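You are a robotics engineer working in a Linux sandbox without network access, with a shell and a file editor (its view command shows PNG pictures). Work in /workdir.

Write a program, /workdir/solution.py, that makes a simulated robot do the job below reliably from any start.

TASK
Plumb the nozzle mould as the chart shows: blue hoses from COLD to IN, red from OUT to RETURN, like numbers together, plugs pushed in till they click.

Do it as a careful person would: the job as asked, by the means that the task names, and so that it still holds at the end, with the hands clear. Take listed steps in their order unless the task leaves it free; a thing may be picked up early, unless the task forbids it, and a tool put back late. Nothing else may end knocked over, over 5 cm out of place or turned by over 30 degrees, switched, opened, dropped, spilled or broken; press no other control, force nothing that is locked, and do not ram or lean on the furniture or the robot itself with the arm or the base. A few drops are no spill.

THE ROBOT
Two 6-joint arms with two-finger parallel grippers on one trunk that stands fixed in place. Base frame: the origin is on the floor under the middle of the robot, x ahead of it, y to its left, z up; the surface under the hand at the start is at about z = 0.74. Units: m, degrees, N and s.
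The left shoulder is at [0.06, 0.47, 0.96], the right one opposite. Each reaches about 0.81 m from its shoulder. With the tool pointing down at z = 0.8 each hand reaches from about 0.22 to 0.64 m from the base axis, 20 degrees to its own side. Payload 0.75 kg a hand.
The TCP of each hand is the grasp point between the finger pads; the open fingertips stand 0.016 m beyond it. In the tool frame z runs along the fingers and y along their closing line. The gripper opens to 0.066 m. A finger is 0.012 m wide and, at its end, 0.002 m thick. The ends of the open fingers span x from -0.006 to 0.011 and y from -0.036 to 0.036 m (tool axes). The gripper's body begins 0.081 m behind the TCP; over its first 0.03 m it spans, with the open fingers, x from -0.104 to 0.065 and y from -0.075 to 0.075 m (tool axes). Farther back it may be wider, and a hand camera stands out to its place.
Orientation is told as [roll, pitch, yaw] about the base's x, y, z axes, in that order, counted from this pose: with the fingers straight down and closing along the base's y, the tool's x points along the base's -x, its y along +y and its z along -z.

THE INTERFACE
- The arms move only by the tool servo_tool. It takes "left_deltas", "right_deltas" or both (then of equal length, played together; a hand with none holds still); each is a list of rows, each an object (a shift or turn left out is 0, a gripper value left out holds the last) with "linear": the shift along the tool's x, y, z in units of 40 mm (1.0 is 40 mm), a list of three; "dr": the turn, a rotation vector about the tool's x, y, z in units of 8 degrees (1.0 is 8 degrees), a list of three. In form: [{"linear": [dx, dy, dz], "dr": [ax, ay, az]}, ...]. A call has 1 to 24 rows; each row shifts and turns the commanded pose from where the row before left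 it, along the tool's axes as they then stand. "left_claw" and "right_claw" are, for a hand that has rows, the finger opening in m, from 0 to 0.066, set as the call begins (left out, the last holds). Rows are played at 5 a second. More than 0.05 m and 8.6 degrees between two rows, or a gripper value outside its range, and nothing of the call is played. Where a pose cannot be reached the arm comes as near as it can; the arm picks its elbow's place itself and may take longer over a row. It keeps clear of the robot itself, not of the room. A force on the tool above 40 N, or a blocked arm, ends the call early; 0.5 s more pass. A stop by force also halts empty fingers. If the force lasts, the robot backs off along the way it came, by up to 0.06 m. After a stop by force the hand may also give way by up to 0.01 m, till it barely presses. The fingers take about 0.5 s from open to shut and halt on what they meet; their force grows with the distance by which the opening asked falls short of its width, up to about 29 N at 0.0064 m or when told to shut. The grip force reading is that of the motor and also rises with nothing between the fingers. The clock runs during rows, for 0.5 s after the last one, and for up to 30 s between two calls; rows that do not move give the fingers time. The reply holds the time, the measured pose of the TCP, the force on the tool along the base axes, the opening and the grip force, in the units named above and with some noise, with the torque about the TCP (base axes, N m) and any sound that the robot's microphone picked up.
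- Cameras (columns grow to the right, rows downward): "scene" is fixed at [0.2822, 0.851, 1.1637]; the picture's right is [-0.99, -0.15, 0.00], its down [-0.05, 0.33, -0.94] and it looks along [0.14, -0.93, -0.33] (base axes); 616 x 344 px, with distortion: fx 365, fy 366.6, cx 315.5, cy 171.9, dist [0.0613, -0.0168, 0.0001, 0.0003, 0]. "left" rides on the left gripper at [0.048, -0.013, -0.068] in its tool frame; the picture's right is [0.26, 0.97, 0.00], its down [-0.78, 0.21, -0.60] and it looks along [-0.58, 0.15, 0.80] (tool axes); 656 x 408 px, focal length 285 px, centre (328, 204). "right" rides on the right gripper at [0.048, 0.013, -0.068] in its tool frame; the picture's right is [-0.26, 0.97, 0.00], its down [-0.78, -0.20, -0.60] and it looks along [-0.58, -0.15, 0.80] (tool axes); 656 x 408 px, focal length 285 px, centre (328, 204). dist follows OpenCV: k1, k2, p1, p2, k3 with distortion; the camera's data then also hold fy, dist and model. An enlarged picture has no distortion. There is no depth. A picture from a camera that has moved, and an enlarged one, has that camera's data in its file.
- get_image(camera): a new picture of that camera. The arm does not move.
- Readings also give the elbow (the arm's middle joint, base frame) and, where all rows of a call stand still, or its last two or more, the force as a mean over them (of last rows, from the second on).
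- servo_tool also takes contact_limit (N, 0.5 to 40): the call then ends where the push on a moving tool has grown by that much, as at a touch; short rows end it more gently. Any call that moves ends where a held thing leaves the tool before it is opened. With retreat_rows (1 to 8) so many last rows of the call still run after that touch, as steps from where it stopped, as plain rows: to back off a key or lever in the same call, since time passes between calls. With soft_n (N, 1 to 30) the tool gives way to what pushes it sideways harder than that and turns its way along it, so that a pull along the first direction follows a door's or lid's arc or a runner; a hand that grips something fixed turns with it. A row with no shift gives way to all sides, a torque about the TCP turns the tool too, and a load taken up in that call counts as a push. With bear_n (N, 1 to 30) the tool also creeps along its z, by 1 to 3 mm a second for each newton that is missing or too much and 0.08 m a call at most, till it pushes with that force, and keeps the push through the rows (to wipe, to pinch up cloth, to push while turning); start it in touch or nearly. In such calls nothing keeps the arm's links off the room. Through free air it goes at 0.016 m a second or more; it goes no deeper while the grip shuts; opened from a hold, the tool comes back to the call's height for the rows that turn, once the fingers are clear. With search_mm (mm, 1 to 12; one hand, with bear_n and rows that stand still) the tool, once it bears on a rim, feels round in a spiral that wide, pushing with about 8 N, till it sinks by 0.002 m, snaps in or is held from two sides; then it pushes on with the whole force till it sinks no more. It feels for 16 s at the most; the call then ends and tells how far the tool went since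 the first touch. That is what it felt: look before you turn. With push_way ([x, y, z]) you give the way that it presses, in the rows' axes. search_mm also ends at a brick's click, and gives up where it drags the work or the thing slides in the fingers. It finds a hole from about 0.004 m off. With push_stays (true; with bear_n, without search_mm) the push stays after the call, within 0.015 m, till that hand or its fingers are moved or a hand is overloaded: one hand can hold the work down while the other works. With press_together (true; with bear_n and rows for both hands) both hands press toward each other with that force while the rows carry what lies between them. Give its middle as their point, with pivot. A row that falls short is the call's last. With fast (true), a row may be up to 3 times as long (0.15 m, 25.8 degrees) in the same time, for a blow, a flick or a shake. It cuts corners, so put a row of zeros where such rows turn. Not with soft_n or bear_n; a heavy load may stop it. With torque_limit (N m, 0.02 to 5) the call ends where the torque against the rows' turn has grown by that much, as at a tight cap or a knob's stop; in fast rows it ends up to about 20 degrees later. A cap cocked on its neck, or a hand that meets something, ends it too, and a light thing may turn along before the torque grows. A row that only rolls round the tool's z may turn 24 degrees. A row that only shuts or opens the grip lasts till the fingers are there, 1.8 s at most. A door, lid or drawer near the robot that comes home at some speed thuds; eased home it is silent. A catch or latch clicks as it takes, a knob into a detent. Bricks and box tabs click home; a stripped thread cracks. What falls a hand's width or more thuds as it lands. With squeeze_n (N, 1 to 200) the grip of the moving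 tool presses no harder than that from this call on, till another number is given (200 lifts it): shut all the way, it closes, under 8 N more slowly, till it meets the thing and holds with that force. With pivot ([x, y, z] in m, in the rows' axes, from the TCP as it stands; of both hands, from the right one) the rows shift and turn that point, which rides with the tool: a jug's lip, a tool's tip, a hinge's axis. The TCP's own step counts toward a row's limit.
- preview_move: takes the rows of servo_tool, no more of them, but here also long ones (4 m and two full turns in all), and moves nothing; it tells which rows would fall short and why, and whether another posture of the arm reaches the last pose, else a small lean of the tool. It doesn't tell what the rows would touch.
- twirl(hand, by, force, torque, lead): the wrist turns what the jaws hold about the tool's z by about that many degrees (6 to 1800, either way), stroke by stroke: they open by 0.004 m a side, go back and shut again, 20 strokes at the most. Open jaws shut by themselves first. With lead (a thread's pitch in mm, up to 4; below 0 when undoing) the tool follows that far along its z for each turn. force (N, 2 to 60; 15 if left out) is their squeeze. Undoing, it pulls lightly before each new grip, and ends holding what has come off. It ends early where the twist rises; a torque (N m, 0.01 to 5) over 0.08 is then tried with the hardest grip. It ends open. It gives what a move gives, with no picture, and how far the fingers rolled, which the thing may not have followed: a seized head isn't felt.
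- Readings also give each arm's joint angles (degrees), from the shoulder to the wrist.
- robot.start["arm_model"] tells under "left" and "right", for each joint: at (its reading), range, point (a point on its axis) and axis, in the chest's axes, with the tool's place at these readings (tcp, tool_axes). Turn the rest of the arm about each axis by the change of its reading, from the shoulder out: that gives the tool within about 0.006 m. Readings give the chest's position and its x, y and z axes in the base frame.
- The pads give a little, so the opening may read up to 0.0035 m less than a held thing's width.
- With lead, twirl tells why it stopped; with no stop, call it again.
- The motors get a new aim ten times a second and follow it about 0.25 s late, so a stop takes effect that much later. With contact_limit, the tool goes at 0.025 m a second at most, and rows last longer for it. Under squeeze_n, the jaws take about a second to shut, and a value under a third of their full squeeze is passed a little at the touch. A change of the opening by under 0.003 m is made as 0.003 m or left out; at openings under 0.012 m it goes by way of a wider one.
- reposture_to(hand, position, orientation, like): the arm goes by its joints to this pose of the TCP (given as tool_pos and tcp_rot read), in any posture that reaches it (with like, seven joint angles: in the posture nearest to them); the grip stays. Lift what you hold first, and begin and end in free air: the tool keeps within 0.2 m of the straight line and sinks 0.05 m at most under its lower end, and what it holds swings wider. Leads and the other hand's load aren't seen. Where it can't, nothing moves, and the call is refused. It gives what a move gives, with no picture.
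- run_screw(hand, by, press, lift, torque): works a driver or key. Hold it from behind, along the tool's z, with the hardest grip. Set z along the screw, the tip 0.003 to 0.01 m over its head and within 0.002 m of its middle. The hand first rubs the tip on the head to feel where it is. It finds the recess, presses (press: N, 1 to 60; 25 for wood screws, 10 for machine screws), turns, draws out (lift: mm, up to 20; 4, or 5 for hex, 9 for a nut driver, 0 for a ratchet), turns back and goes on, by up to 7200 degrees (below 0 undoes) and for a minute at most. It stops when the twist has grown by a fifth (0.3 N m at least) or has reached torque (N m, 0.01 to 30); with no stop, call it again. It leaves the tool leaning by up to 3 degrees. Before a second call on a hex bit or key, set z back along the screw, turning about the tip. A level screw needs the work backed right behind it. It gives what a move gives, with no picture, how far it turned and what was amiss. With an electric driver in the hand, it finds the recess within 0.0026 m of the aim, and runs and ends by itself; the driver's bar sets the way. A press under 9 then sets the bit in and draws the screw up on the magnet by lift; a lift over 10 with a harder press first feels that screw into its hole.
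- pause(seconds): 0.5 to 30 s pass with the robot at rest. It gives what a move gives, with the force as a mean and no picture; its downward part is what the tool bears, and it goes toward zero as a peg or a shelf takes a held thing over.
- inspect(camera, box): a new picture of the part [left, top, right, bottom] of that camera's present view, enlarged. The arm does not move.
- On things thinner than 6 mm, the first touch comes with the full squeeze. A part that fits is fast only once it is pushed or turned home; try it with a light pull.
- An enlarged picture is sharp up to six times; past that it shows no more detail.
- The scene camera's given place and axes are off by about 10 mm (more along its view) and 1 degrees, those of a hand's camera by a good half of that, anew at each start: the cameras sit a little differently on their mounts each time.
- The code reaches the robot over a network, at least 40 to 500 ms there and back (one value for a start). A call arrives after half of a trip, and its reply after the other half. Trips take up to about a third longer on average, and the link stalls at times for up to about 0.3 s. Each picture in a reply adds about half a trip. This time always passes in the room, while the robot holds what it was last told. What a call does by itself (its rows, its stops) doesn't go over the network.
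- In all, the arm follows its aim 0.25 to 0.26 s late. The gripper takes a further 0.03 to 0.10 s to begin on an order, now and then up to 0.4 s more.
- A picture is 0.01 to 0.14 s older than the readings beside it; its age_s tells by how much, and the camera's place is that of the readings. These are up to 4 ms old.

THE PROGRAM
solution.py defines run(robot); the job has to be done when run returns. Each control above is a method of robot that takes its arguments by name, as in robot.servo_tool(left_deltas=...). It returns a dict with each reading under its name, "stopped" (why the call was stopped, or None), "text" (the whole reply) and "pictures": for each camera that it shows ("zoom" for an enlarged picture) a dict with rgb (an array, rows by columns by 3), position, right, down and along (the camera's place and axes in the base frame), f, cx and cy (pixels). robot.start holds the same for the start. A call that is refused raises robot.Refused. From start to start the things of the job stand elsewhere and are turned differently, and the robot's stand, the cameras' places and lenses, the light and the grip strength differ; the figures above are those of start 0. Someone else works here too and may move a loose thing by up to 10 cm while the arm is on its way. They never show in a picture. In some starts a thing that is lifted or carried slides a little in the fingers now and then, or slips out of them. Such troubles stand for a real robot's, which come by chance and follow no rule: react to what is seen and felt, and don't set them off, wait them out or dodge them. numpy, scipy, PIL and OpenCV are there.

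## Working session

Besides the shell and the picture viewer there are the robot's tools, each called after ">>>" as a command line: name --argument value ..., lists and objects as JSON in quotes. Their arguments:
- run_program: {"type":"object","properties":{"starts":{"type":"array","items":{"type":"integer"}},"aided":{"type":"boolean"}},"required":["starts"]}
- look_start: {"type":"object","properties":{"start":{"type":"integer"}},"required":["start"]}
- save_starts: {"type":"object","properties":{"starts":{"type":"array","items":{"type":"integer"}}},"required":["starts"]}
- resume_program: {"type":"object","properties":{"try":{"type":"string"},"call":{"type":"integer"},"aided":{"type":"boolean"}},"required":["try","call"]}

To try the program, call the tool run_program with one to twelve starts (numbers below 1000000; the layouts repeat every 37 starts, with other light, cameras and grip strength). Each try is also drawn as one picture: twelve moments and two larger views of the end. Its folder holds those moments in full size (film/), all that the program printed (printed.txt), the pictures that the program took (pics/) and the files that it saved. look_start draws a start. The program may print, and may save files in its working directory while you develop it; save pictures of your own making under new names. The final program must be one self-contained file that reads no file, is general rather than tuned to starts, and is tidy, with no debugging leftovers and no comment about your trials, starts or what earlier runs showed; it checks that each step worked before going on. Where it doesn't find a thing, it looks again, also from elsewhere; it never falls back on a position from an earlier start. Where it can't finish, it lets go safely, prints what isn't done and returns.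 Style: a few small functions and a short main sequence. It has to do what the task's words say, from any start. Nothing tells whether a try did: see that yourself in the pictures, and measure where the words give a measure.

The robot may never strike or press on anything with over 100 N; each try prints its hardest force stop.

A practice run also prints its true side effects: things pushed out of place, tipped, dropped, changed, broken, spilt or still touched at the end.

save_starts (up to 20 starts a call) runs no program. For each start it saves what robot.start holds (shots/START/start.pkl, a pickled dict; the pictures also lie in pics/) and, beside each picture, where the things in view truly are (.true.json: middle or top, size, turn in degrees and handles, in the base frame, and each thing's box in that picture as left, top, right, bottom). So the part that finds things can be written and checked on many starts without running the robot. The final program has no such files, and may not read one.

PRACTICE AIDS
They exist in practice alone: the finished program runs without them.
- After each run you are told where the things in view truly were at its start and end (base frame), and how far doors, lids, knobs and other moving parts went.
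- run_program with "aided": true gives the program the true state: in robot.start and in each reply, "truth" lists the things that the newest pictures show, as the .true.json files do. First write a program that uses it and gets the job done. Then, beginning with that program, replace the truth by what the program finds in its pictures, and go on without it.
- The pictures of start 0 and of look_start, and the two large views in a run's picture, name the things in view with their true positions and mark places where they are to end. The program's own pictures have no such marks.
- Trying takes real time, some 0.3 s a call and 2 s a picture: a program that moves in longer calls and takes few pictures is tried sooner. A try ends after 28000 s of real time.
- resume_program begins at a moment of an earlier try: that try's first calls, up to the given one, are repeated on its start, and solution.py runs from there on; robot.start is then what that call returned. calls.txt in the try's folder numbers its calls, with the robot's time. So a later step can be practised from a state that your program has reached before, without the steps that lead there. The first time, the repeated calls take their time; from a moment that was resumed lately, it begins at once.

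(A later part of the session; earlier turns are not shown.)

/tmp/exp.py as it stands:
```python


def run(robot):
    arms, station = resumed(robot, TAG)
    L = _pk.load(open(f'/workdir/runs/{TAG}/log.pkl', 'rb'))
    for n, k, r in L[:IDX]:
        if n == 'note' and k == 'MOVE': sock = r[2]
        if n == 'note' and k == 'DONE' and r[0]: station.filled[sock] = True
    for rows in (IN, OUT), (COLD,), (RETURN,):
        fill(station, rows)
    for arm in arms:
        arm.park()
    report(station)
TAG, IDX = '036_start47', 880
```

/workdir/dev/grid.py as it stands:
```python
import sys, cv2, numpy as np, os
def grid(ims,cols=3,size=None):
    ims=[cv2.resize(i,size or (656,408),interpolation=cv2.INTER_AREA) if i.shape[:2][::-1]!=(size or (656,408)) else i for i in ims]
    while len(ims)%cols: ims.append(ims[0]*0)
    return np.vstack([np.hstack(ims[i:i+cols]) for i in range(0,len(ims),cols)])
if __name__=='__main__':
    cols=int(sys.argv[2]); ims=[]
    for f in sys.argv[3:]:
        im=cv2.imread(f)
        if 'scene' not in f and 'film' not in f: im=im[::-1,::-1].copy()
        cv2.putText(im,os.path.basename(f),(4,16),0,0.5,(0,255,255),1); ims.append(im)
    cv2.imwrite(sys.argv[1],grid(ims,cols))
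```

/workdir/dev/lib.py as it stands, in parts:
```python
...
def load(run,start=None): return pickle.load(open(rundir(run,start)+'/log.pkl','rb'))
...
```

```bash
cd /workdir/dev; grep -v "push\|plugs\|glide" ../runs/038_start47/notes.txt | tail -n +5 | cut -c1-130; python3 - <<'EOF'
from lib import *
from scipy.spatial.distance import cdist
H=pickle.load(open('H.pkl','rb'))
for k in (758,794):
    o=next(o for o in H if (o['run'],o['s'],o['i'])==(36,47,k))
    B,A=[h['course'] for h in sorted(o['hoses'],key=lambda h:-h['far']['socket'][1])]
    i,j=np.nonzero(cdist(A[:38,:2],B[:,:2])<0.0045); print(i,(A[i,2]-0.74)*1e3,(B[j,2]-0.74)*1e3)
EOF
```

```text
19 scan red 1 [(45, [(0, 0)])]
31 scan red 1 [(45, [(0, 0)])]
43 scan red 1 [(45, [(0, 0)])]
47 TUG 45 right [ 310.3 -224.6  776.8] [ 48.5 -85.8   0. ] [ 0.   0.  41.9]
57   down [-0.1  0.2  0.4]
59   pinch 4.8999999999999995
78 scan red 2 [(300, [(0, 0), (1, 1)]), (12066, [(0, 1)])]
90 scan red 2 [(300, [(0, 0), (1, 1)]), (12057, [(0, 1)])]
102 scan red 2 [(300, [(0, 0), (1, 1)]), (3240, [(0, 1)])]
106 TUG 170 right [375.3 -38.4 755.7] [  -8.7 -147.7    0. ] [0. 0. 0.]
112   down [2.1 0.1 2.8]
115   pinch 0.0
130 scan red 2 [(300, [(0, 0), (1, 1)]), (12522, [(0, 1)])]
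142 scan red 2 [(300, [(0, 0), (1, 1)]), (12709, [(0, 1)])]
154 scan red 2 [(300, [(0, 0), (1, 1)]), (3279, [(0, 1)])]
158 TUG 171 right [368.4 -62.3 760.7] [ -34.2 -144.     0. ] [0. 0. 0.]
168   down [ 0.  -0.6  0.1]
170   pinch 0.0
185 scan red 2 [(300, [(0, 0), (1, 1)]), (12541, [(0, 1)])]
197 scan red 2 [(300, [(0, 0), (1, 1)]), (11821, [(0, 1)])]
209 scan red 2 [(300, [(0, 0), (1, 1)]), (3286, [(0, 1)])]
213 TUG 178 right [371.6 -81.2 762.6] [  41.9 -137.8    0. ] [0. 0. 0.]
219   down [ 0.4 -0.4  0.3]
221   pinch 0.0
236 scan red 2 [(300, [(0, 0), (1, 1)]), (11607, [(0, 1)])]
248 scan red 2 [(300, [(0, 0), (1, 1)]), (12438, [(0, 1)])]
260 scan red 2 [(300, [(0, 0), (1, 1)]), (3264, [(0, 1)])]
264 TUG 176 right [379.2 -99.6 757.7] [   6.2 -147.9    0. ] [0. 0. 0.]
275   down [-0.6 -0.9 -0.3]
277   pinch 0.0
292 scan red 2 [(300, [(0, 0), (1, 1)]), (11886, [(0, 1)])]
304 scan red 2 [(300, [(0, 0), (1, 1)]), (12610, [(0, 1)])]
316 scan red 2 [(300, [(0, 0), (1, 1)]), (3274, [(0, 1)])]
320 TUG 159 right [374.1 -10.4 756.3] [ -17.1 -147.     0. ] [0. 0. 0.]
326   down [-0.5 -1.   2.9]
329   pinch 0.0
344 scan red 2 [(300, [(0, 0), (1, 1)]), (12122, [(0, 1)])]
356 scan red 2 [(300, [(0, 0), (1, 1)]), (11597, [(0, 1)])]
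368 scan red 2 [(300, [(0, 0), (1, 1)]), (3247, [(0, 1)])]
372 TUG 154 right [352.2 -58.  756.7] [  14.5 -147.3    0. ] [0. 0. 0.]
380   down [-1.3 -3.1  2.6]
383   pinch 0.0
398 scan red 2 [(300, [(0, 0), (1, 1)]), (11957, [(0, 1)])]
410 scan red 2 [(300, [(0, 0), (1, 1)]), (12387, [(0, 1)])]
422 scan red 2 [(300, [(0, 0), (1, 1)]), (3260, [(0, 1)])]
426 TUG 161 right [363.4 -50.2 756.5] [   6.8 -147.8    0. ] [0. 0. 0.]
436   down [-0.1 -0.6  2.5]
439   pinch 0.0
454 scan red 2 [(300, [(0, 0), (1, 1)]), (14304, [(0, 1)])]
466 scan red 2 [(300, [(0, 0), (1, 1)]), (12848, [(0, 1)])]
478 scan red 2 [(300, [(0, 0), (1, 1)]), (3295, [(0, 1)])]
482 TUG 191 right [ 391.7 -117.6  770.3] [  22.3 -138.2    0. ] [0. 0. 0.]
491   down [ 0.4 -1.4  0.1]
493   pinch 0.0
508 scan red 2 [(300, [(0, 0), (1, 1)]), (11937, [(0, 1)])]
520 scan red 2 [(300, [(0, 0), (1, 1)]), (10084, [(0, 1)])]
532 scan red 2 [(300, [(0, 0), (1, 1)]), (3243, [(0, 1)])]
536 TUG 197 right [ 385.3 -106.   768. ] [  70.1 -111.8    0. ] [0. 0. 0.]
542   down [-0.3  0.3  0.2]
544   pinch 0.0
559 scan red 2 [(300, [(0, 0), (1, 1)]), (12409, [(0, 1)])]
571 scan red 2 [(300, [(0, 0), (1, 1)]), (12824, [(0, 1)])]
583 scan red 2 [(300, [(0, 0), (1, 1)]), (3251, [(0, 1)])]
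587 TUG 215 right [383.1 -23.2 756.7] [ -42.8 -141.7    0. ] [0. 0. 0.]
595   down [-1.1 -1.6  2.9]
598   pinch 0.0
613 scan red 2 [(300, [(0, 0), (1, 1)]), (12357, [(0, 1)])]
625 scan red 2 [(300, [(0, 0), (1, 1)]), (12735, [(0, 1)])]
637 scan red 2 [(300, [(0, 0), (1, 1)]), (3292, [(0, 1)])]
641 TUG 177 right [366.8 -92.1 755. ] [  94.6 -103.2    0. ] [0. 0. 0.]
652   down [ 0.2 -1.4  2.9]
655   pinch 0.0
670 scan red 2 [(300, [(0, 0), (1, 1)]), (12412, [(0, 1)])]
682 scan red 2 [(300, [(0, 0), (1, 1)]), (12610, [(0, 1)])]
694 scan red 2 [(300, [(0, 0), (1, 1)]), (3200, [(0, 1)])]
698 TUG 138 right [ 355.3 -114.7  757.2] [  70.2 -189.3    0. ] [ -0.   -0.  118.3]
706   down [-1.1 -2.5  2.3]
709   pinch 0.0
724 scan red 2 [(300, [(0, 0), (1, 1)]), (12217, [(0, 1)])]
736 scan red 2 [(300, [(0, 0), (1, 1)]), (12517, [(0, 1)])]
748 scan red 2 [(300, [(0, 0), (1, 1)]), (3248, [(0, 1)])]
752 TUG 209 right [ 398.1 -131.8  772.8] [ 97.  -70.6   0. ] [0. 0. 0.]
758   down [-1.  -0.9 -0.7]
760   pinch 0.0
775 scan red 2 [(300, [(0, 0), (1, 1)]), (12985, [(0, 1)])]
787 scan red 2 [(300, [(0, 0), (1, 1)]), (13198, [(0, 1)])]
799 scan red 2 [(300, [(0, 0), (1, 1)]), (3259, [(0, 1)])]
803 TUG 220 right [375.3 -38.4 755.7] [  -8.7 -147.7    0. ] [0. 0. 0.]
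809   down [0.5 0.9 2.6]
812   pinch 0.0
[11 12 12 13 13] [ 9.4132  9.7386  9.7386 10.064  10.064 ] [7.2498 7.2498 7.2889 7.2889 7.1785]
[12 12 13 13 13 14] [10.0526 10.0526 10.392  10.392  10.392  10.7314] [5.9654 6.0814 5.9654 6.0814 6.1974 6.1974]
```

```bash
cd /workdir; ls; ls src dev; wc -l src/*; cat dev/build.sh dev/final.sh dev/from.sh dev/exp.sh
```

```text
dev
pics
runs
shots
solution.py
src
start0
view
dev:
H.pkl
U.pkl
X.pkl
ba1.py
ba2.py
ba3.py
base.py
build.sh
cal14.pkl
col.py
exp.sh
exp1.py
exp10.py
exp11.py
exp12.py
exp2.py
exp3.py
exp4.py
exp5.py
exp6.py
exp7.py
exp8.py
exp9.py
final.sh
footer.py
from.sh
grid.py
kin.py
layouts.py
lib.py
light27.pkl
mont.py
resume.py
scans27.pkl
sel.pkl
seq.py
showlog.py
src_ctx3
src_ctx4
src_ctx5
src_ctx6
src_ctx7a
st0.py
sumr.py
sv1.py
sv2.py
sv3.py
t10.py
t11.py
t12.py
t13.py
t14.py
t15.py
t16.py
t17.py
t18.py
t19.py
t2.py
t20.py
t21.py
t22.py
t23.py
t24.py
t25.py
t26.py
t27.py
t28.py
t3.py
t4.py
t5.py
t6.py
t7.py
t8.py
t9.py
t_arm.py
vis.py

src:
a_arm.py
b_view.py
c_station.py
d_hoses.py
e_hand.py
f_job.py
  285 src/a_arm.py
  129 src/b_view.py
  129 src/c_station.py
  262 src/d_hoses.py
  274 src/e_hand.py
  209 src/f_job.py
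 1288 total
cd /workdir; cat src/[a-f]_*.py dev/footer.py > solution.py; python3 -m pyflakes solution.py 2>/dev/null; python3 -c "import ast;ast.parse(open('solution.py').read())"
cd /workdir; cat src/[a-f]_*.py | grep -v '^ *note(' > solution.py
python3 -m pyflakes solution.py; python3 -c "import ast;ast.parse(open('solution.py').read())"
awk 'length>120{print "long " NR": "length}' solution.py; grep -n "note\b" solution.py; wc -l solution.py
# from.sh run start idx : resume the job from a logged moment
cd /workdir/dev; (cat exp12.py; echo "TAG, IDX = '0$1_start$2', $3") > /tmp/exp.py; sh exp.sh /tmp/exp.py
python3 -c "
from lib import *
L=load($1,$2); i=max(j for j in range($3) if L[j][0]=='note' and L[j][1] in('DONE','  pinch','cal')); i=min([j for j in range(i,len(L)) if L[j][0]=='reposture_to'][:1]+[$3]); print('call',callno($1,$2,i))"
cd /workdir; cat src/[a-f]_*.py dev/resume.py $1 dev/footer.py > solution.py; python3 -c "import ast;ast.parse(open('solution.py').read())"
```

```bash
cd /workdir; cat src/a_arm.py src/f_job.py
```

```text
"""Plumbs the nozzle mould: blue hoses from COLD n to IN n, red ones from OUT n to RETURN n.

The arms first view the sockets from several sides, which tells where these are and how the arms and their
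cameras differ from the readings. Then each plug is found, grasped, lined up by sight and pushed till it clicks.
Lengths are in metres, in the base frame unless said otherwise.
"""
import contextlib
import copy
import functools
import itertools

import cv2
import numpy as np
from scipy.spatial.distance import cdist
from scipy.spatial.transform import Rotation

# ---------------------------------------------------------------- Geometry

UP = np.array([0.0, 0.0, 1.0])
FINGERS_DOWN = np.diag([-1.0, 1.0, -1.0])
TABLE, TABLE_COLOUR = 0.74, np.array([1.0, 0.985, 0.935])


def unit(v):
    return v / np.linalg.norm(v, axis=-1, keepdims=True)


def turn(w):
    return cv2.Rodrigues(np.asarray(w, float))[0]


def rotvec(R):
    return Rotation.from_matrix(R).as_rotvec()


def heading(yaw, rise=0.0):
    return np.array([np.cos(yaw) * np.cos(rise), np.sin(yaw) * np.cos(rise), np.sin(rise)])


def angle_about(axis, u, v):
    return np.arctan2(axis @ np.cross(u, v), u @ v - (u @ axis) * (v @ axis))


def attitude(axis, pitch, roll=0.0):
    """Tool axes for holding a rod along axis, leaning back by pitch and sideways by roll (degrees)."""
    side = unit(np.cross(UP, axis))
    level = np.column_stack([axis, side, np.cross(axis, side)])
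    return level @ Rotation.from_euler("XY", [roll, -pitch], degrees=True).as_matrix() @ FINGERS_DOWN


def fit(misses, guess, spread, start=None, rounds=6):
    """Robust least squares: makes misses(x), given in units of their usual size, small near guess."""
    x = np.array(guess if start is None else start, float)
    for _ in range(rounds):
        r = misses(x)
        J = np.array([misses(x + 1e-4 * step) - r for step in np.diag(spread)]).T / 1e-4
        weights = 1 / (1 + (r / max(1.5, 2 * np.median(np.abs(r)))) ** 2)
        slope = J.T @ (weights * r) + (x - guess) / spread
        x -= spread * np.linalg.solve(J.T * weights @ J + np.eye(len(x)), slope)
    return x


# ---------------------------------------------------------------- The arms

JOINTS = [0, 1, 3, 4, 5, 6]                                     # the third of the seven readings is no joint
STIFFNESS = np.array([75.0, 265.0, 260.0, 65.0, 175.0, 30.0])   # N m / rad
SLACK = np.radians([0.7, 1.0, 0.6, 0.6, 0.4, 0.7])              # how far friction lets each joint trail
SAG = np.radians([0.0, -0.3, -0.7, 0.0, 0.2, 0.0])              # the lag when reaching forward or down
RUN_UP, SLACKS = 0.012, 2.2                                     # a glide backs off this far, plus so many slacks
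OPEN, CLEAR, AJAR, SHUT = 0.066, 0.034, 0.022, 0.0              # finger openings


class OutOfReach(Exception):
    """No joint angles give the pose that was asked for."""


class Arm:
    """One arm, addressed by its true pose: the readings plus the errors that Station.calibrate finds."""

    def __init__(self, robot, hand):
        self.robot, self.hand, self.reply = robot, hand, robot.start
        model = robot.start["arm_model"][hand]
        chest, origin = np.array(robot.start["chest axes"]).T, np.array(robot.start["chest position"])
        self.limits = np.radians(np.array(model["range"])[JOINTS])
        self.points = np.array(model["point"])[JOINTS] @ chest.T + origin
        self.axes = unit(np.array(model["axis"])[JOINTS] @ chest.T)
        self.tcp = chest @ model["tcp"] + origin
        self.tool = Rotation.from_matrix(chest @ np.array(model["tool_axes"]).T).as_matrix()
        self.tcp, self.tool, self.points, self.axes = self.chain(-np.radians(np.array(model["at"])[JOINTS]))
        self.side = np.sign(self.points[0, 1])
        self.errors = np.zeros(12)          # joint offsets, camera shift, camera turn
        self.drag = np.zeros(6)             # the way each joint trailed in the last glide
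        self.sounds, self.whole_view = [], None
        self.assume(self.joints())
        pixels = robot.start["pictures"][hand]["rgb"].reshape(-1, 3)
        table = np.median(pixels[pixels.min(1) > np.percentile(pixels.min(1), 70)], axis=0)
        self.white = (table / table[0] / TABLE_COLOUR).astype(np.float32)

    def chain(self, q):
        """TCP, tool axes, and a point and the axis of each joint at the angles q."""
        R, t, points, axes = np.eye(3), np.zeros(3), [], []
        for point, axis, angle in zip(self.points, self.axes, q):
            points.append(R @ point + t)
            axes.append(R @ axis)
            R = R @ turn(axis * angle)
            t = points[-1] - R @ point
        return R @ self.tcp + t, R @ self.tool, np.array(points), np.array(axes)

    def jacobian(self, q):
        p, _, points, axes = self.chain(q)
        return np.vstack([np.cross(axes, p - points).T, axes.T])

    def solve(self, p, R):
        """Joint angles for a pose, with the elbow up; None out of reach."""
        shoulder, elbow, wrist = self.points[[1, 2, 4]]
        goal = p + R @ self.tool.T @ (wrist - self.tcp) - shoulder
        upper, fore = elbow - shoulder, wrist - elbow
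        a, b = np.linalg.norm(upper), np.linalg.norm(fore)
        bend = (goal @ goal - a * a - b * b) / (2 * a * b)
        if abs(bend) > 0.995:
            return None
        q1 = angle_about(self.axes[0], np.cross(self.axes[1], UP), goal)
        q3 = np.arccos(bend) - angle_about(self.axes[2], upper, fore)
        swing, fold = turn(self.axes[0] * q1), turn(self.axes[2] * q3)
        q2 = angle_about(self.axes[1], upper + fold @ fore, swing.T @ goal)
        rest = (swing @ turn(self.axes[1] * q2) @ fold).T @ R @ self.tool.T
        frame = np.column_stack([self.axes[3], self.axes[4], np.cross(self.axes[3], self.axes[4])])
        m = frame.T @ rest @ frame
        q4, q5, q6 = np.arctan2(m[1, 0], -m[2, 0]), np.arccos(np.clip(m[0, 0], -1, 1)), np.arctan2(m[0, 1], m[0, 2])
        return self.polish(np.array([q1, q2, q3, q4, q5, q6]), p, R)

    def polish(self, q, p, R):
        """Corrects angles that nearly give a pose."""
        for _ in range(2):
            at, axes = self.chain(q)[:2]
            J = self.jacobian(q)
            q = q + np.linalg.solve(J.T @ J + 1e-5 * np.eye(6), J.T @ np.r_[p - at, rotvec(R @ axes.T)])
        return q

    def aim(self, p, R):
        """The motors' angles for a true pose."""
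        q = self.solve(p, R)
        if q is None:
            raise OutOfReach
        return q - self.errors[:6]

    def ease(self, p, R):
        """Degrees to spare at a pose before a joint's limit, a straight elbow or a straight wrist."""
        q = self.solve(p, R)
        if q is None:
            return -90.0
        spare = np.degrees(np.r_[q - self.limits[:, 0], self.limits[:, 1] - q, q[2], q[4]])
        return (spare - np.r_[np.zeros(12), 20, 8]).min()

    def joints(self):
        """The motors' angles, sharpened by the finer reading of the tool's pose."""
        q = np.radians(np.array(self.reply[self.hand + "_joint angles"])[JOINTS])
        R = Rotation.from_euler("xyz", self.reply[self.hand + "_tcp_rot"], degrees=True).as_matrix()
        return self.polish(q, np.array(self.reply[self.hand + "_tool_pos"]), R @ FINGERS_DOWN)

    def pose(self):
        return self.chain(self.joints() + self.errors[:6])[:2]

    def width(self):
        return self.reply[self.hand + "_grip_width"]

    def assume(self, q):
        """Takes these angles as the command that the next rows start from."""
        self.command, self.order = q, self.chain(q)[:2]

    def sync(self):
        """Makes the robot's commanded pose the one that is kept here, a little higher if it may not stay."""
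        p, R = self.chain(self.joints())[:2]
        orientation = Rotation.from_matrix(R @ FINGERS_DOWN).as_euler("xyz", degrees=True).tolist()
        for goal in p, p + 0.02 * UP, p + [0.02, 0, 0.05]:
            with contextlib.suppress(self.robot.Refused):
                self.reply = self.robot.reposture_to(hand=self.hand, position=goal.tolist(), orientation=orientation,
                                                     like=self.reply[self.hand + "_joint angles"])
                self.assume(self.polish(self.joints(), goal, R))
                return
        self.assume(self.joints())

    def rows(self, path, longest=1.0):
        """Rows from the present command through the sets of motor angles in path, and the pose that they end in."""
        rows, (p, R) = [], self.order
        for p1, R1 in (self.chain(q)[:2] for q in path):
            parts = int(max(np.linalg.norm(p1 - p) / 0.04, np.linalg.norm(rotvec(R.T @ R1)) / 0.14) / longest) + 1
            for left in range(parts, 0, -1):
                # The robot rounds each row to 0.1 mm and 0.01 degrees; the next row makes up for it.
                shift, twist = (R.T @ (p1 - p) / left).round(4), np.degrees(rotvec(R.T @ R1) / left).round(2)
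                rows.append({"linear": (shift / 0.04).tolist(), "dr": (twist / 8).tolist()})
                p, R = p + R @ shift, R @ turn(np.radians(twist))
        return rows, (p, R)

    def play(self, path, claw=None):
        """Commands the sets of motor angles in path; False if the arm was stopped or fell short."""
        rows, end = self.rows(path)
        options = {} if claw is None else {self.hand + "_claw": claw}
        for i in range(0, len(rows), 24):
            self.reply = self.robot.servo_tool(**{self.hand + "_deltas": rows[i:i + 24]}, **options)
            self.sounds.append(str(self.reply.get("heard", "")))
            if self.reply["stopped"]:
                self.assume(self.joints())
                return False
            if "out of reach" in self.reply["text"]:
                self.sync()
                return False
        self.command, self.order = path[-1], end
        return True

    def line(self, q0, q1, step):
        """Angles that take the TCP straight from q0 to q1 while the wrist's joints turn evenly."""
        (p0, R0), (p1, R1) = self.chain(q0)[:2], self.chain(q1)[:2]
        n = int(max(np.linalg.norm(p1 - p0) / step, np.abs(q1 - q0).max() / 0.12,
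                    np.linalg.norm(rotvec(R0.T @ R1)) / 0.1)) + 1
        path = []
        for share in np.arange(1, n + 1) / n:
            q = q0 + share * (q1 - q0)
            for _ in range(3):
                J = self.jacobian(q)[:3, :3]
                miss = p0 + share * (p1 - p0) - self.chain(q)[0]
                q[:3] += np.linalg.solve(J.T @ J + 1e-4 * np.eye(3), J.T @ miss)
            path.append(q)
        return path

    def route(self, poses, step):
        """Motor angles that lead through true poses (position, tool axes); None if one is out of reach."""
        path = [self.command]
        for q in (self.solve(*pose) for pose in poses):
            if q is None:
                return None
            path += self.line(path[-1], q - self.errors[:6], step)
        return path[1:]

    def go(self, *poses, step=0.035, claw=None):
        """Moves through true poses; False if it did not get there."""
        path = self.route(poses, step)
        return bool(path) and self.play(path, claw)

    def can_go(self, *poses):
        path = self.route(poses, 0.035)
        if not path:
            return False
        rows = self.rows(path[::-len(path) // 24][::-1], longest=100)[0]
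        return "short" not in self.robot.preview_move(**{self.hand + "_deltas": rows})["text"]

    def rates(self, q, way):
        """How the joints turn for a shift of the tool along way."""
        return np.linalg.solve(self.jacobian(q), np.r_[way, 0, 0, 0])

    def run_up(self, p, R, way):
        """The true pose that a first glide backs off to."""
        q = self.solve(p, R)
        if q is None:
            return p, R
        rates = self.rates(q, way)
        return self.chain(q - RUN_UP * rates - SLACKS * np.sign(rates) * SLACK)[:2]

    def glide(self, p, R, way, lag=None):
        """Backs off and eases up to a pose along way, so that each joint trails by an amount that repeats.

        Leads the command by lag, and gives a better value for it."""
        goal, trust = self.aim(p, R), 0.4
        rates = self.rates(goal + self.errors[:6], way)
        if lag is None:
            self.drag, lag, trust = np.sign(rates) * SLACK, SAG, 0.0
        back = RUN_UP * rates + SLACKS * self.drag
        self.play(self.line(self.command, goal + lag - back, 0.02)
                  + [goal + lag - share ** 2 * back for share in np.linspace(1, 0, 11)])
        return trust * lag + (1 - trust) * (self.command - self.joints())

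    def slide(self, p, R, lag, step=0.004):
        """Goes on from a glide, along the same way."""
        return self.play(self.line(self.command, self.aim(p, R) + lag, step))

    def grip(self, opening):
        """Sets the fingers; a stop by force halts them, so they are then told once more."""
        if not self.play([self.command] * 3, claw=opening):
            self.play([self.command] * 3, claw=opening)

    def park(self):
        """Moves up and aside, clear of the work and of the other arm."""
        rest = np.array([0.34, 0.48 * self.side, 1.06])
        if np.linalg.norm(self.pose()[0] - rest) > 0.03:
            self.go((rest, attitude(heading(0), 5)))


# ---------------------------------------------------------------- Choosing the next move

def foresight(station, options):
    """For each hose and socket, the least that loose plugs come to lie under hanging hoses if that one is next."""
    @functools.lru_cache(None)
    def cover(hose, socket):
        depth = intrusion(*holding(hose.plug.middle, hose.plug.axis, 24, 0), station.arc(socket))
        return 4000 * np.clip(depth + 0.02, 0, 0.04)

    @functools.lru_cache(None)
    def total(hose, socket, options):
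        rest = frozenset(option for option in options if option[0] is not hose and option[1] != socket)
        passed = {s for _, s in rest if s[0] == socket[0] and (s[1] - socket[1]) * (partner(s)[0] - s[0]) > 0}
        return (5 * len(passed) + sum(cover(other, socket) for other in {other for other, _ in rest})
                + min((total(*option, rest) for option in rest), default=0))

    return [total(*option, frozenset(options)) for option in options]


def obstacles(station, hoses, own):
    """Points on all hoses but one."""
    traced = [hose.far.socket for hose in hoses]
    return np.vstack([np.zeros((0, 3))] + [hose.course for hose in hoses if hose is not own]
                     + [station.arc(socket) for socket in station.filled if socket not in traced])


def burden(hose, others):
    """A cost for other hoses that lie or hang across the stretch that is lifted with the plug."""
    near = hose.course[:38]
    i, j = np.nonzero(cdist(near[:, :2], others[:, :2]) < HOSE_R)
    on_table = (i < 16) & (near[i, 2] < TABLE + BODY_R + 0.001)
    under = on_table | (others[j, 2] > near[i, 2] + 0.002)
    return max(80 * hose.under, (100 - 2 * i[under]).max(initial=0))


def would_wind(station, hose, middle):
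    """Whether a hose, with its plug at middle, goes under a finished one that it would be carried back over."""
    course = np.vstack([middle, hose.course[cdist([middle], hose.course).argmin():-12]])
    for socket in station.filled:
        if hose.far.socket and socket[0] == partner(hose.far.socket)[0]:
            loop = np.float32(np.vstack([station.arc(socket), station.arc(partner(socket))[::-1]])[:, :2])
            inside = [cv2.pointPolygonTest(loop, (x, y), False) > 0 for x, y, _ in course]
            beyond = [z for side, (_, _, z) in zip(inside, course) if side != inside[0]]
            if inside[0] == inside[-1] and beyond and beyond[0] < TABLE + 0.013:
                return True
    return False


def random_tug(hose, random):
    """A place on a hose, a shift and a turn for it, and the plug's middle and axis after that.

    Near the fingers a hose moves with them; farther off it only follows a pull along itself."""
    course, i = hose.course, int(15 + 65 * random.random() ** 2)
    if i * STITCH < 0.1:
        shift = random.uniform(0.03, 0.1) * heading(random.uniform(-np.pi, np.pi))
        twist = turn(random.normal(0, 0.5) * UP)
        return i, shift, twist, course[i] + shift + twist @ (hose.plug.middle - course[i]), twist @ hose.plug.axis
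    n = random.integers(8, 38)
    shift = n * STITCH * turn(random.normal(0, 0.4) * UP) @ unit((course[i + 2] - course[i - 2]) * [1, 1, 0])
    return i, shift, np.eye(3), course[n + 5], course[n + 3] - course[n + 7]


def random_swing(hose, random):
    """Like random_tug, for a hose that points from its socket to the table's edge and is to be swung aside."""
    i, pivot, angle = random.integers(40, 60), hose.course[-20], random.uniform(-1.6, 1.6)
    swing = turn(angle * UP)
    spot, middle = (pivot + swing @ (point - pivot) for point in (hose.course[i], hose.plug.middle))
    return i, spot - hose.course[i], turn(1.3 * angle * UP), middle, swing @ hose.plug.axis


def tugs(station, hose, others):
    """Ways to draw a plug into the open by its hose: cost, arm, and the poses to take it at and to leave it at."""
    random, course, hanging = np.random.default_rng(0), hose.course, others[others[:, 2] > TABLE + 0.02]
    frame, mould = station.frame(IN) * [[1], [1 if hose.plug.colour == "blue" else -1], [1]], station.middle()
    edge = min(-0.25, ((course - mould) @ frame[0]).min())
    draw = random_swing if hose.far.socket and (hose.plug.middle - mould) @ frame[0] < -0.27 else random_tug
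    for _ in range(900):
        i, shift, twist, middle, axis = draw(hose, random)
        spot, (ahead, aside, _) = course[i], frame @ (middle - mould)
        if hose.far.socket:
            slack = max(np.linalg.norm(spot - hose.far.middle), 0.8 * (0.4 - i * STITCH))
            safe = np.linalg.norm(spot + shift - hose.far.middle) < slack
        else:
            safe = ((spot + shift + (course - spot) @ twist.T - mould) @ frame[0]).min() > edge
        if not (safe and -0.22 < ahead < -0.045 and abs(aside) < 0.5):
            continue
        along = unit(course[i + 2] - course[i - 2]) * random.choice([1, -1])
        p, R = holding(spot - GRIP_AT * along - 0.004 * UP, along, 15, 0)
        pose = holding(np.r_[middle[:2], TABLE + BODY_R], unit(axis * [1, 1, 0]), 24, 0)
        path = max(intrusion(p + share * shift + 0.015 * UP, R, hanging) for share in (0.25, 0.5, 0.75, 1))
        after = min(effort(arm, station, *pose, others) for arm in station.arms) + 9000 * max(0, path + 0.006)
        after += 1000 * max(0, -aside) + 150 * (i * STITCH + np.linalg.norm(shift))
        after += 80 * would_wind(station, hose, middle)
        for arm in station.arms:
            cost = max(effort(arm, station, p, R, others), strain(arm, station, p + shift, twist @ R))
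            if cost < 100:
                yield cost + after, arm, (p, R), (p + shift, twist @ R)


def setback(tried, point):
    """A cost for going again where a grasp has already been tried."""
    return 50 * sum(np.linalg.norm(point - at) < 0.012 for at in tried)


def connections(station, hoses, options, tried):
    """The ways to take one of the options' plugs to its socket, the cheapest first: cost, hose, socket and hold."""
    moves = []
    for (hose, socket), burial in zip(options, foresight(station, options)):
        trouble, others = hose.doubt + setback(tried, hose.plug.middle), obstacles(station, hoses, hose)
        if trouble < 100 and not hose.plug.hidden:
            trouble += burial + burden(hose, others) + 200 * would_wind(station, hose, hose.plug.middle)
            moves += [(trouble + cost / 2, hose, socket, hold)
                      for cost, hold in holds(station, hose.plug, socket, others)]
    return sorted(moves, key=lambda move: move[0])


# ---------------------------------------------------------------- The job

@contextlib.contextmanager
def working(station, arm):
    """Gives an arm the table to itself, and has it let go in the end."""
    for other in station.arms:
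        if other is not arm:
            other.park()
    with contextlib.suppress(OutOfReach, arm.robot.Refused):
        yield
    let_go(arm)


def connect_one(station, moves, tried):
    """Makes the first of these connections that an arm can reach; False if there is none."""
    for _, hose, socket, (arm, pitch, take_roll, put_roll) in moves:
        plug = hose.plug
        if within_reach(arm, *holding(plug.middle, plug.axis, pitch, take_roll)):
            note('MOVE', round(_), plug.middle, socket, arm.hand, pitch, take_roll, put_roll)
            tried.append(plug.middle)
            with working(station, arm):
                held = pick(arm, plug, pitch, take_roll)
                state = held and Delivery(arm, station, plug, held, socket, put_roll).finish()
                note('DONE', state)
                if state:
                    station.filled[socket] = state == "home"
            return True
    return False


def free_one(station, hoses, stuck, tried):
    """Draws the plug of one of the stuck hoses to where it can be seen and taken; False if there is no way to."""
    moves = [(cost + setback(tried, start[0]), hose, arm, start, goal)
             for hose in stuck for cost, arm, start, goal in tugs(station, hose, obstacles(station, hoses, hose))]
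    for _, hose, arm, start, goal in sorted(moves, key=lambda move: move[0])[:30]:
        if within_reach(arm, *start) and within_reach(arm, *goal):
            note('TUG', round(_), arm.hand, start[0] * 1e3, (goal[0] - start[0]) * 1e3, np.degrees(rotvec(goal[1] @ start[1].T)))
            tried.append(start[0])
            with working(station, arm):
                tug(arm, hose, start, goal)
            return True
    return False


def advance(station, hoses, options, tried, patient):
    """Makes one connection or frees one plug. While patient, it frees a plug rather than bury it or wind its hose."""
    moves, due = connections(station, hoses, options, tried), list(dict(options))
    stuck = [hose for hose in due
             if all(move[1] is not hose for move in moves) or would_wind(station, hose, hose.plug.middle)]
    if patient and moves and moves[0][0] > 130 and free_one(station, hoses, stuck, tried):
        return
    if not connect_one(station, moves, tried):
        free_one(station, hoses, due, tried)


def fill(station, rows):
    """Plugs hoses into these rows: any loose one at the mould, the one from the partner socket at a block."""
    tried = []
    for tries in range(6 + 9 * len(rows), 0, -1):
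        far_ends = {socket: partner(socket) if socket[0] in (COLD, RETURN) else None
                    for socket in itertools.product(rows, range(3)) if socket not in station.filled}
        sockets = [socket for socket, far in far_ends.items() if far is None or far in station.filled]
        if not sockets:
            return
        hoses = [hose for row in sorted({row for row, _ in sockets}) for hose in find_hoses(station, row)]
        options = [(hose, socket) for hose in hoses for socket in sockets
                   if hose.plug.colour == COLOURS[socket[0]] and hose.far.socket == far_ends[socket]]
        advance(station, hoses, options, tried, patient=tries > 6 + 2 * len(sockets))


def report(station):
    for row, number in itertools.product(range(len(ROWS)), range(3)):
        if not station.filled.get((row, number)):
            print(f"Not done: no plug has clicked into {ROWS[row]} {number + 1}.")


def run(robot):
    arms = [Arm(robot, hand) for hand in ("left", "right")]
    station = Station(arms)
    with contextlib.suppress(robot.Refused):
        for arm in arms:
            arm.sync()
        for arm in arms:
            arm.park()
        if any(station.survey(height) for height in (1.0, 1.06)):
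            note('cal', station.rows, [arm.errors for arm in arms])
            for rows in (IN, OUT), (COLD,), (RETURN,):
                fill(station, rows)
    for arm in arms:
        arm.park()
    report(station)
```

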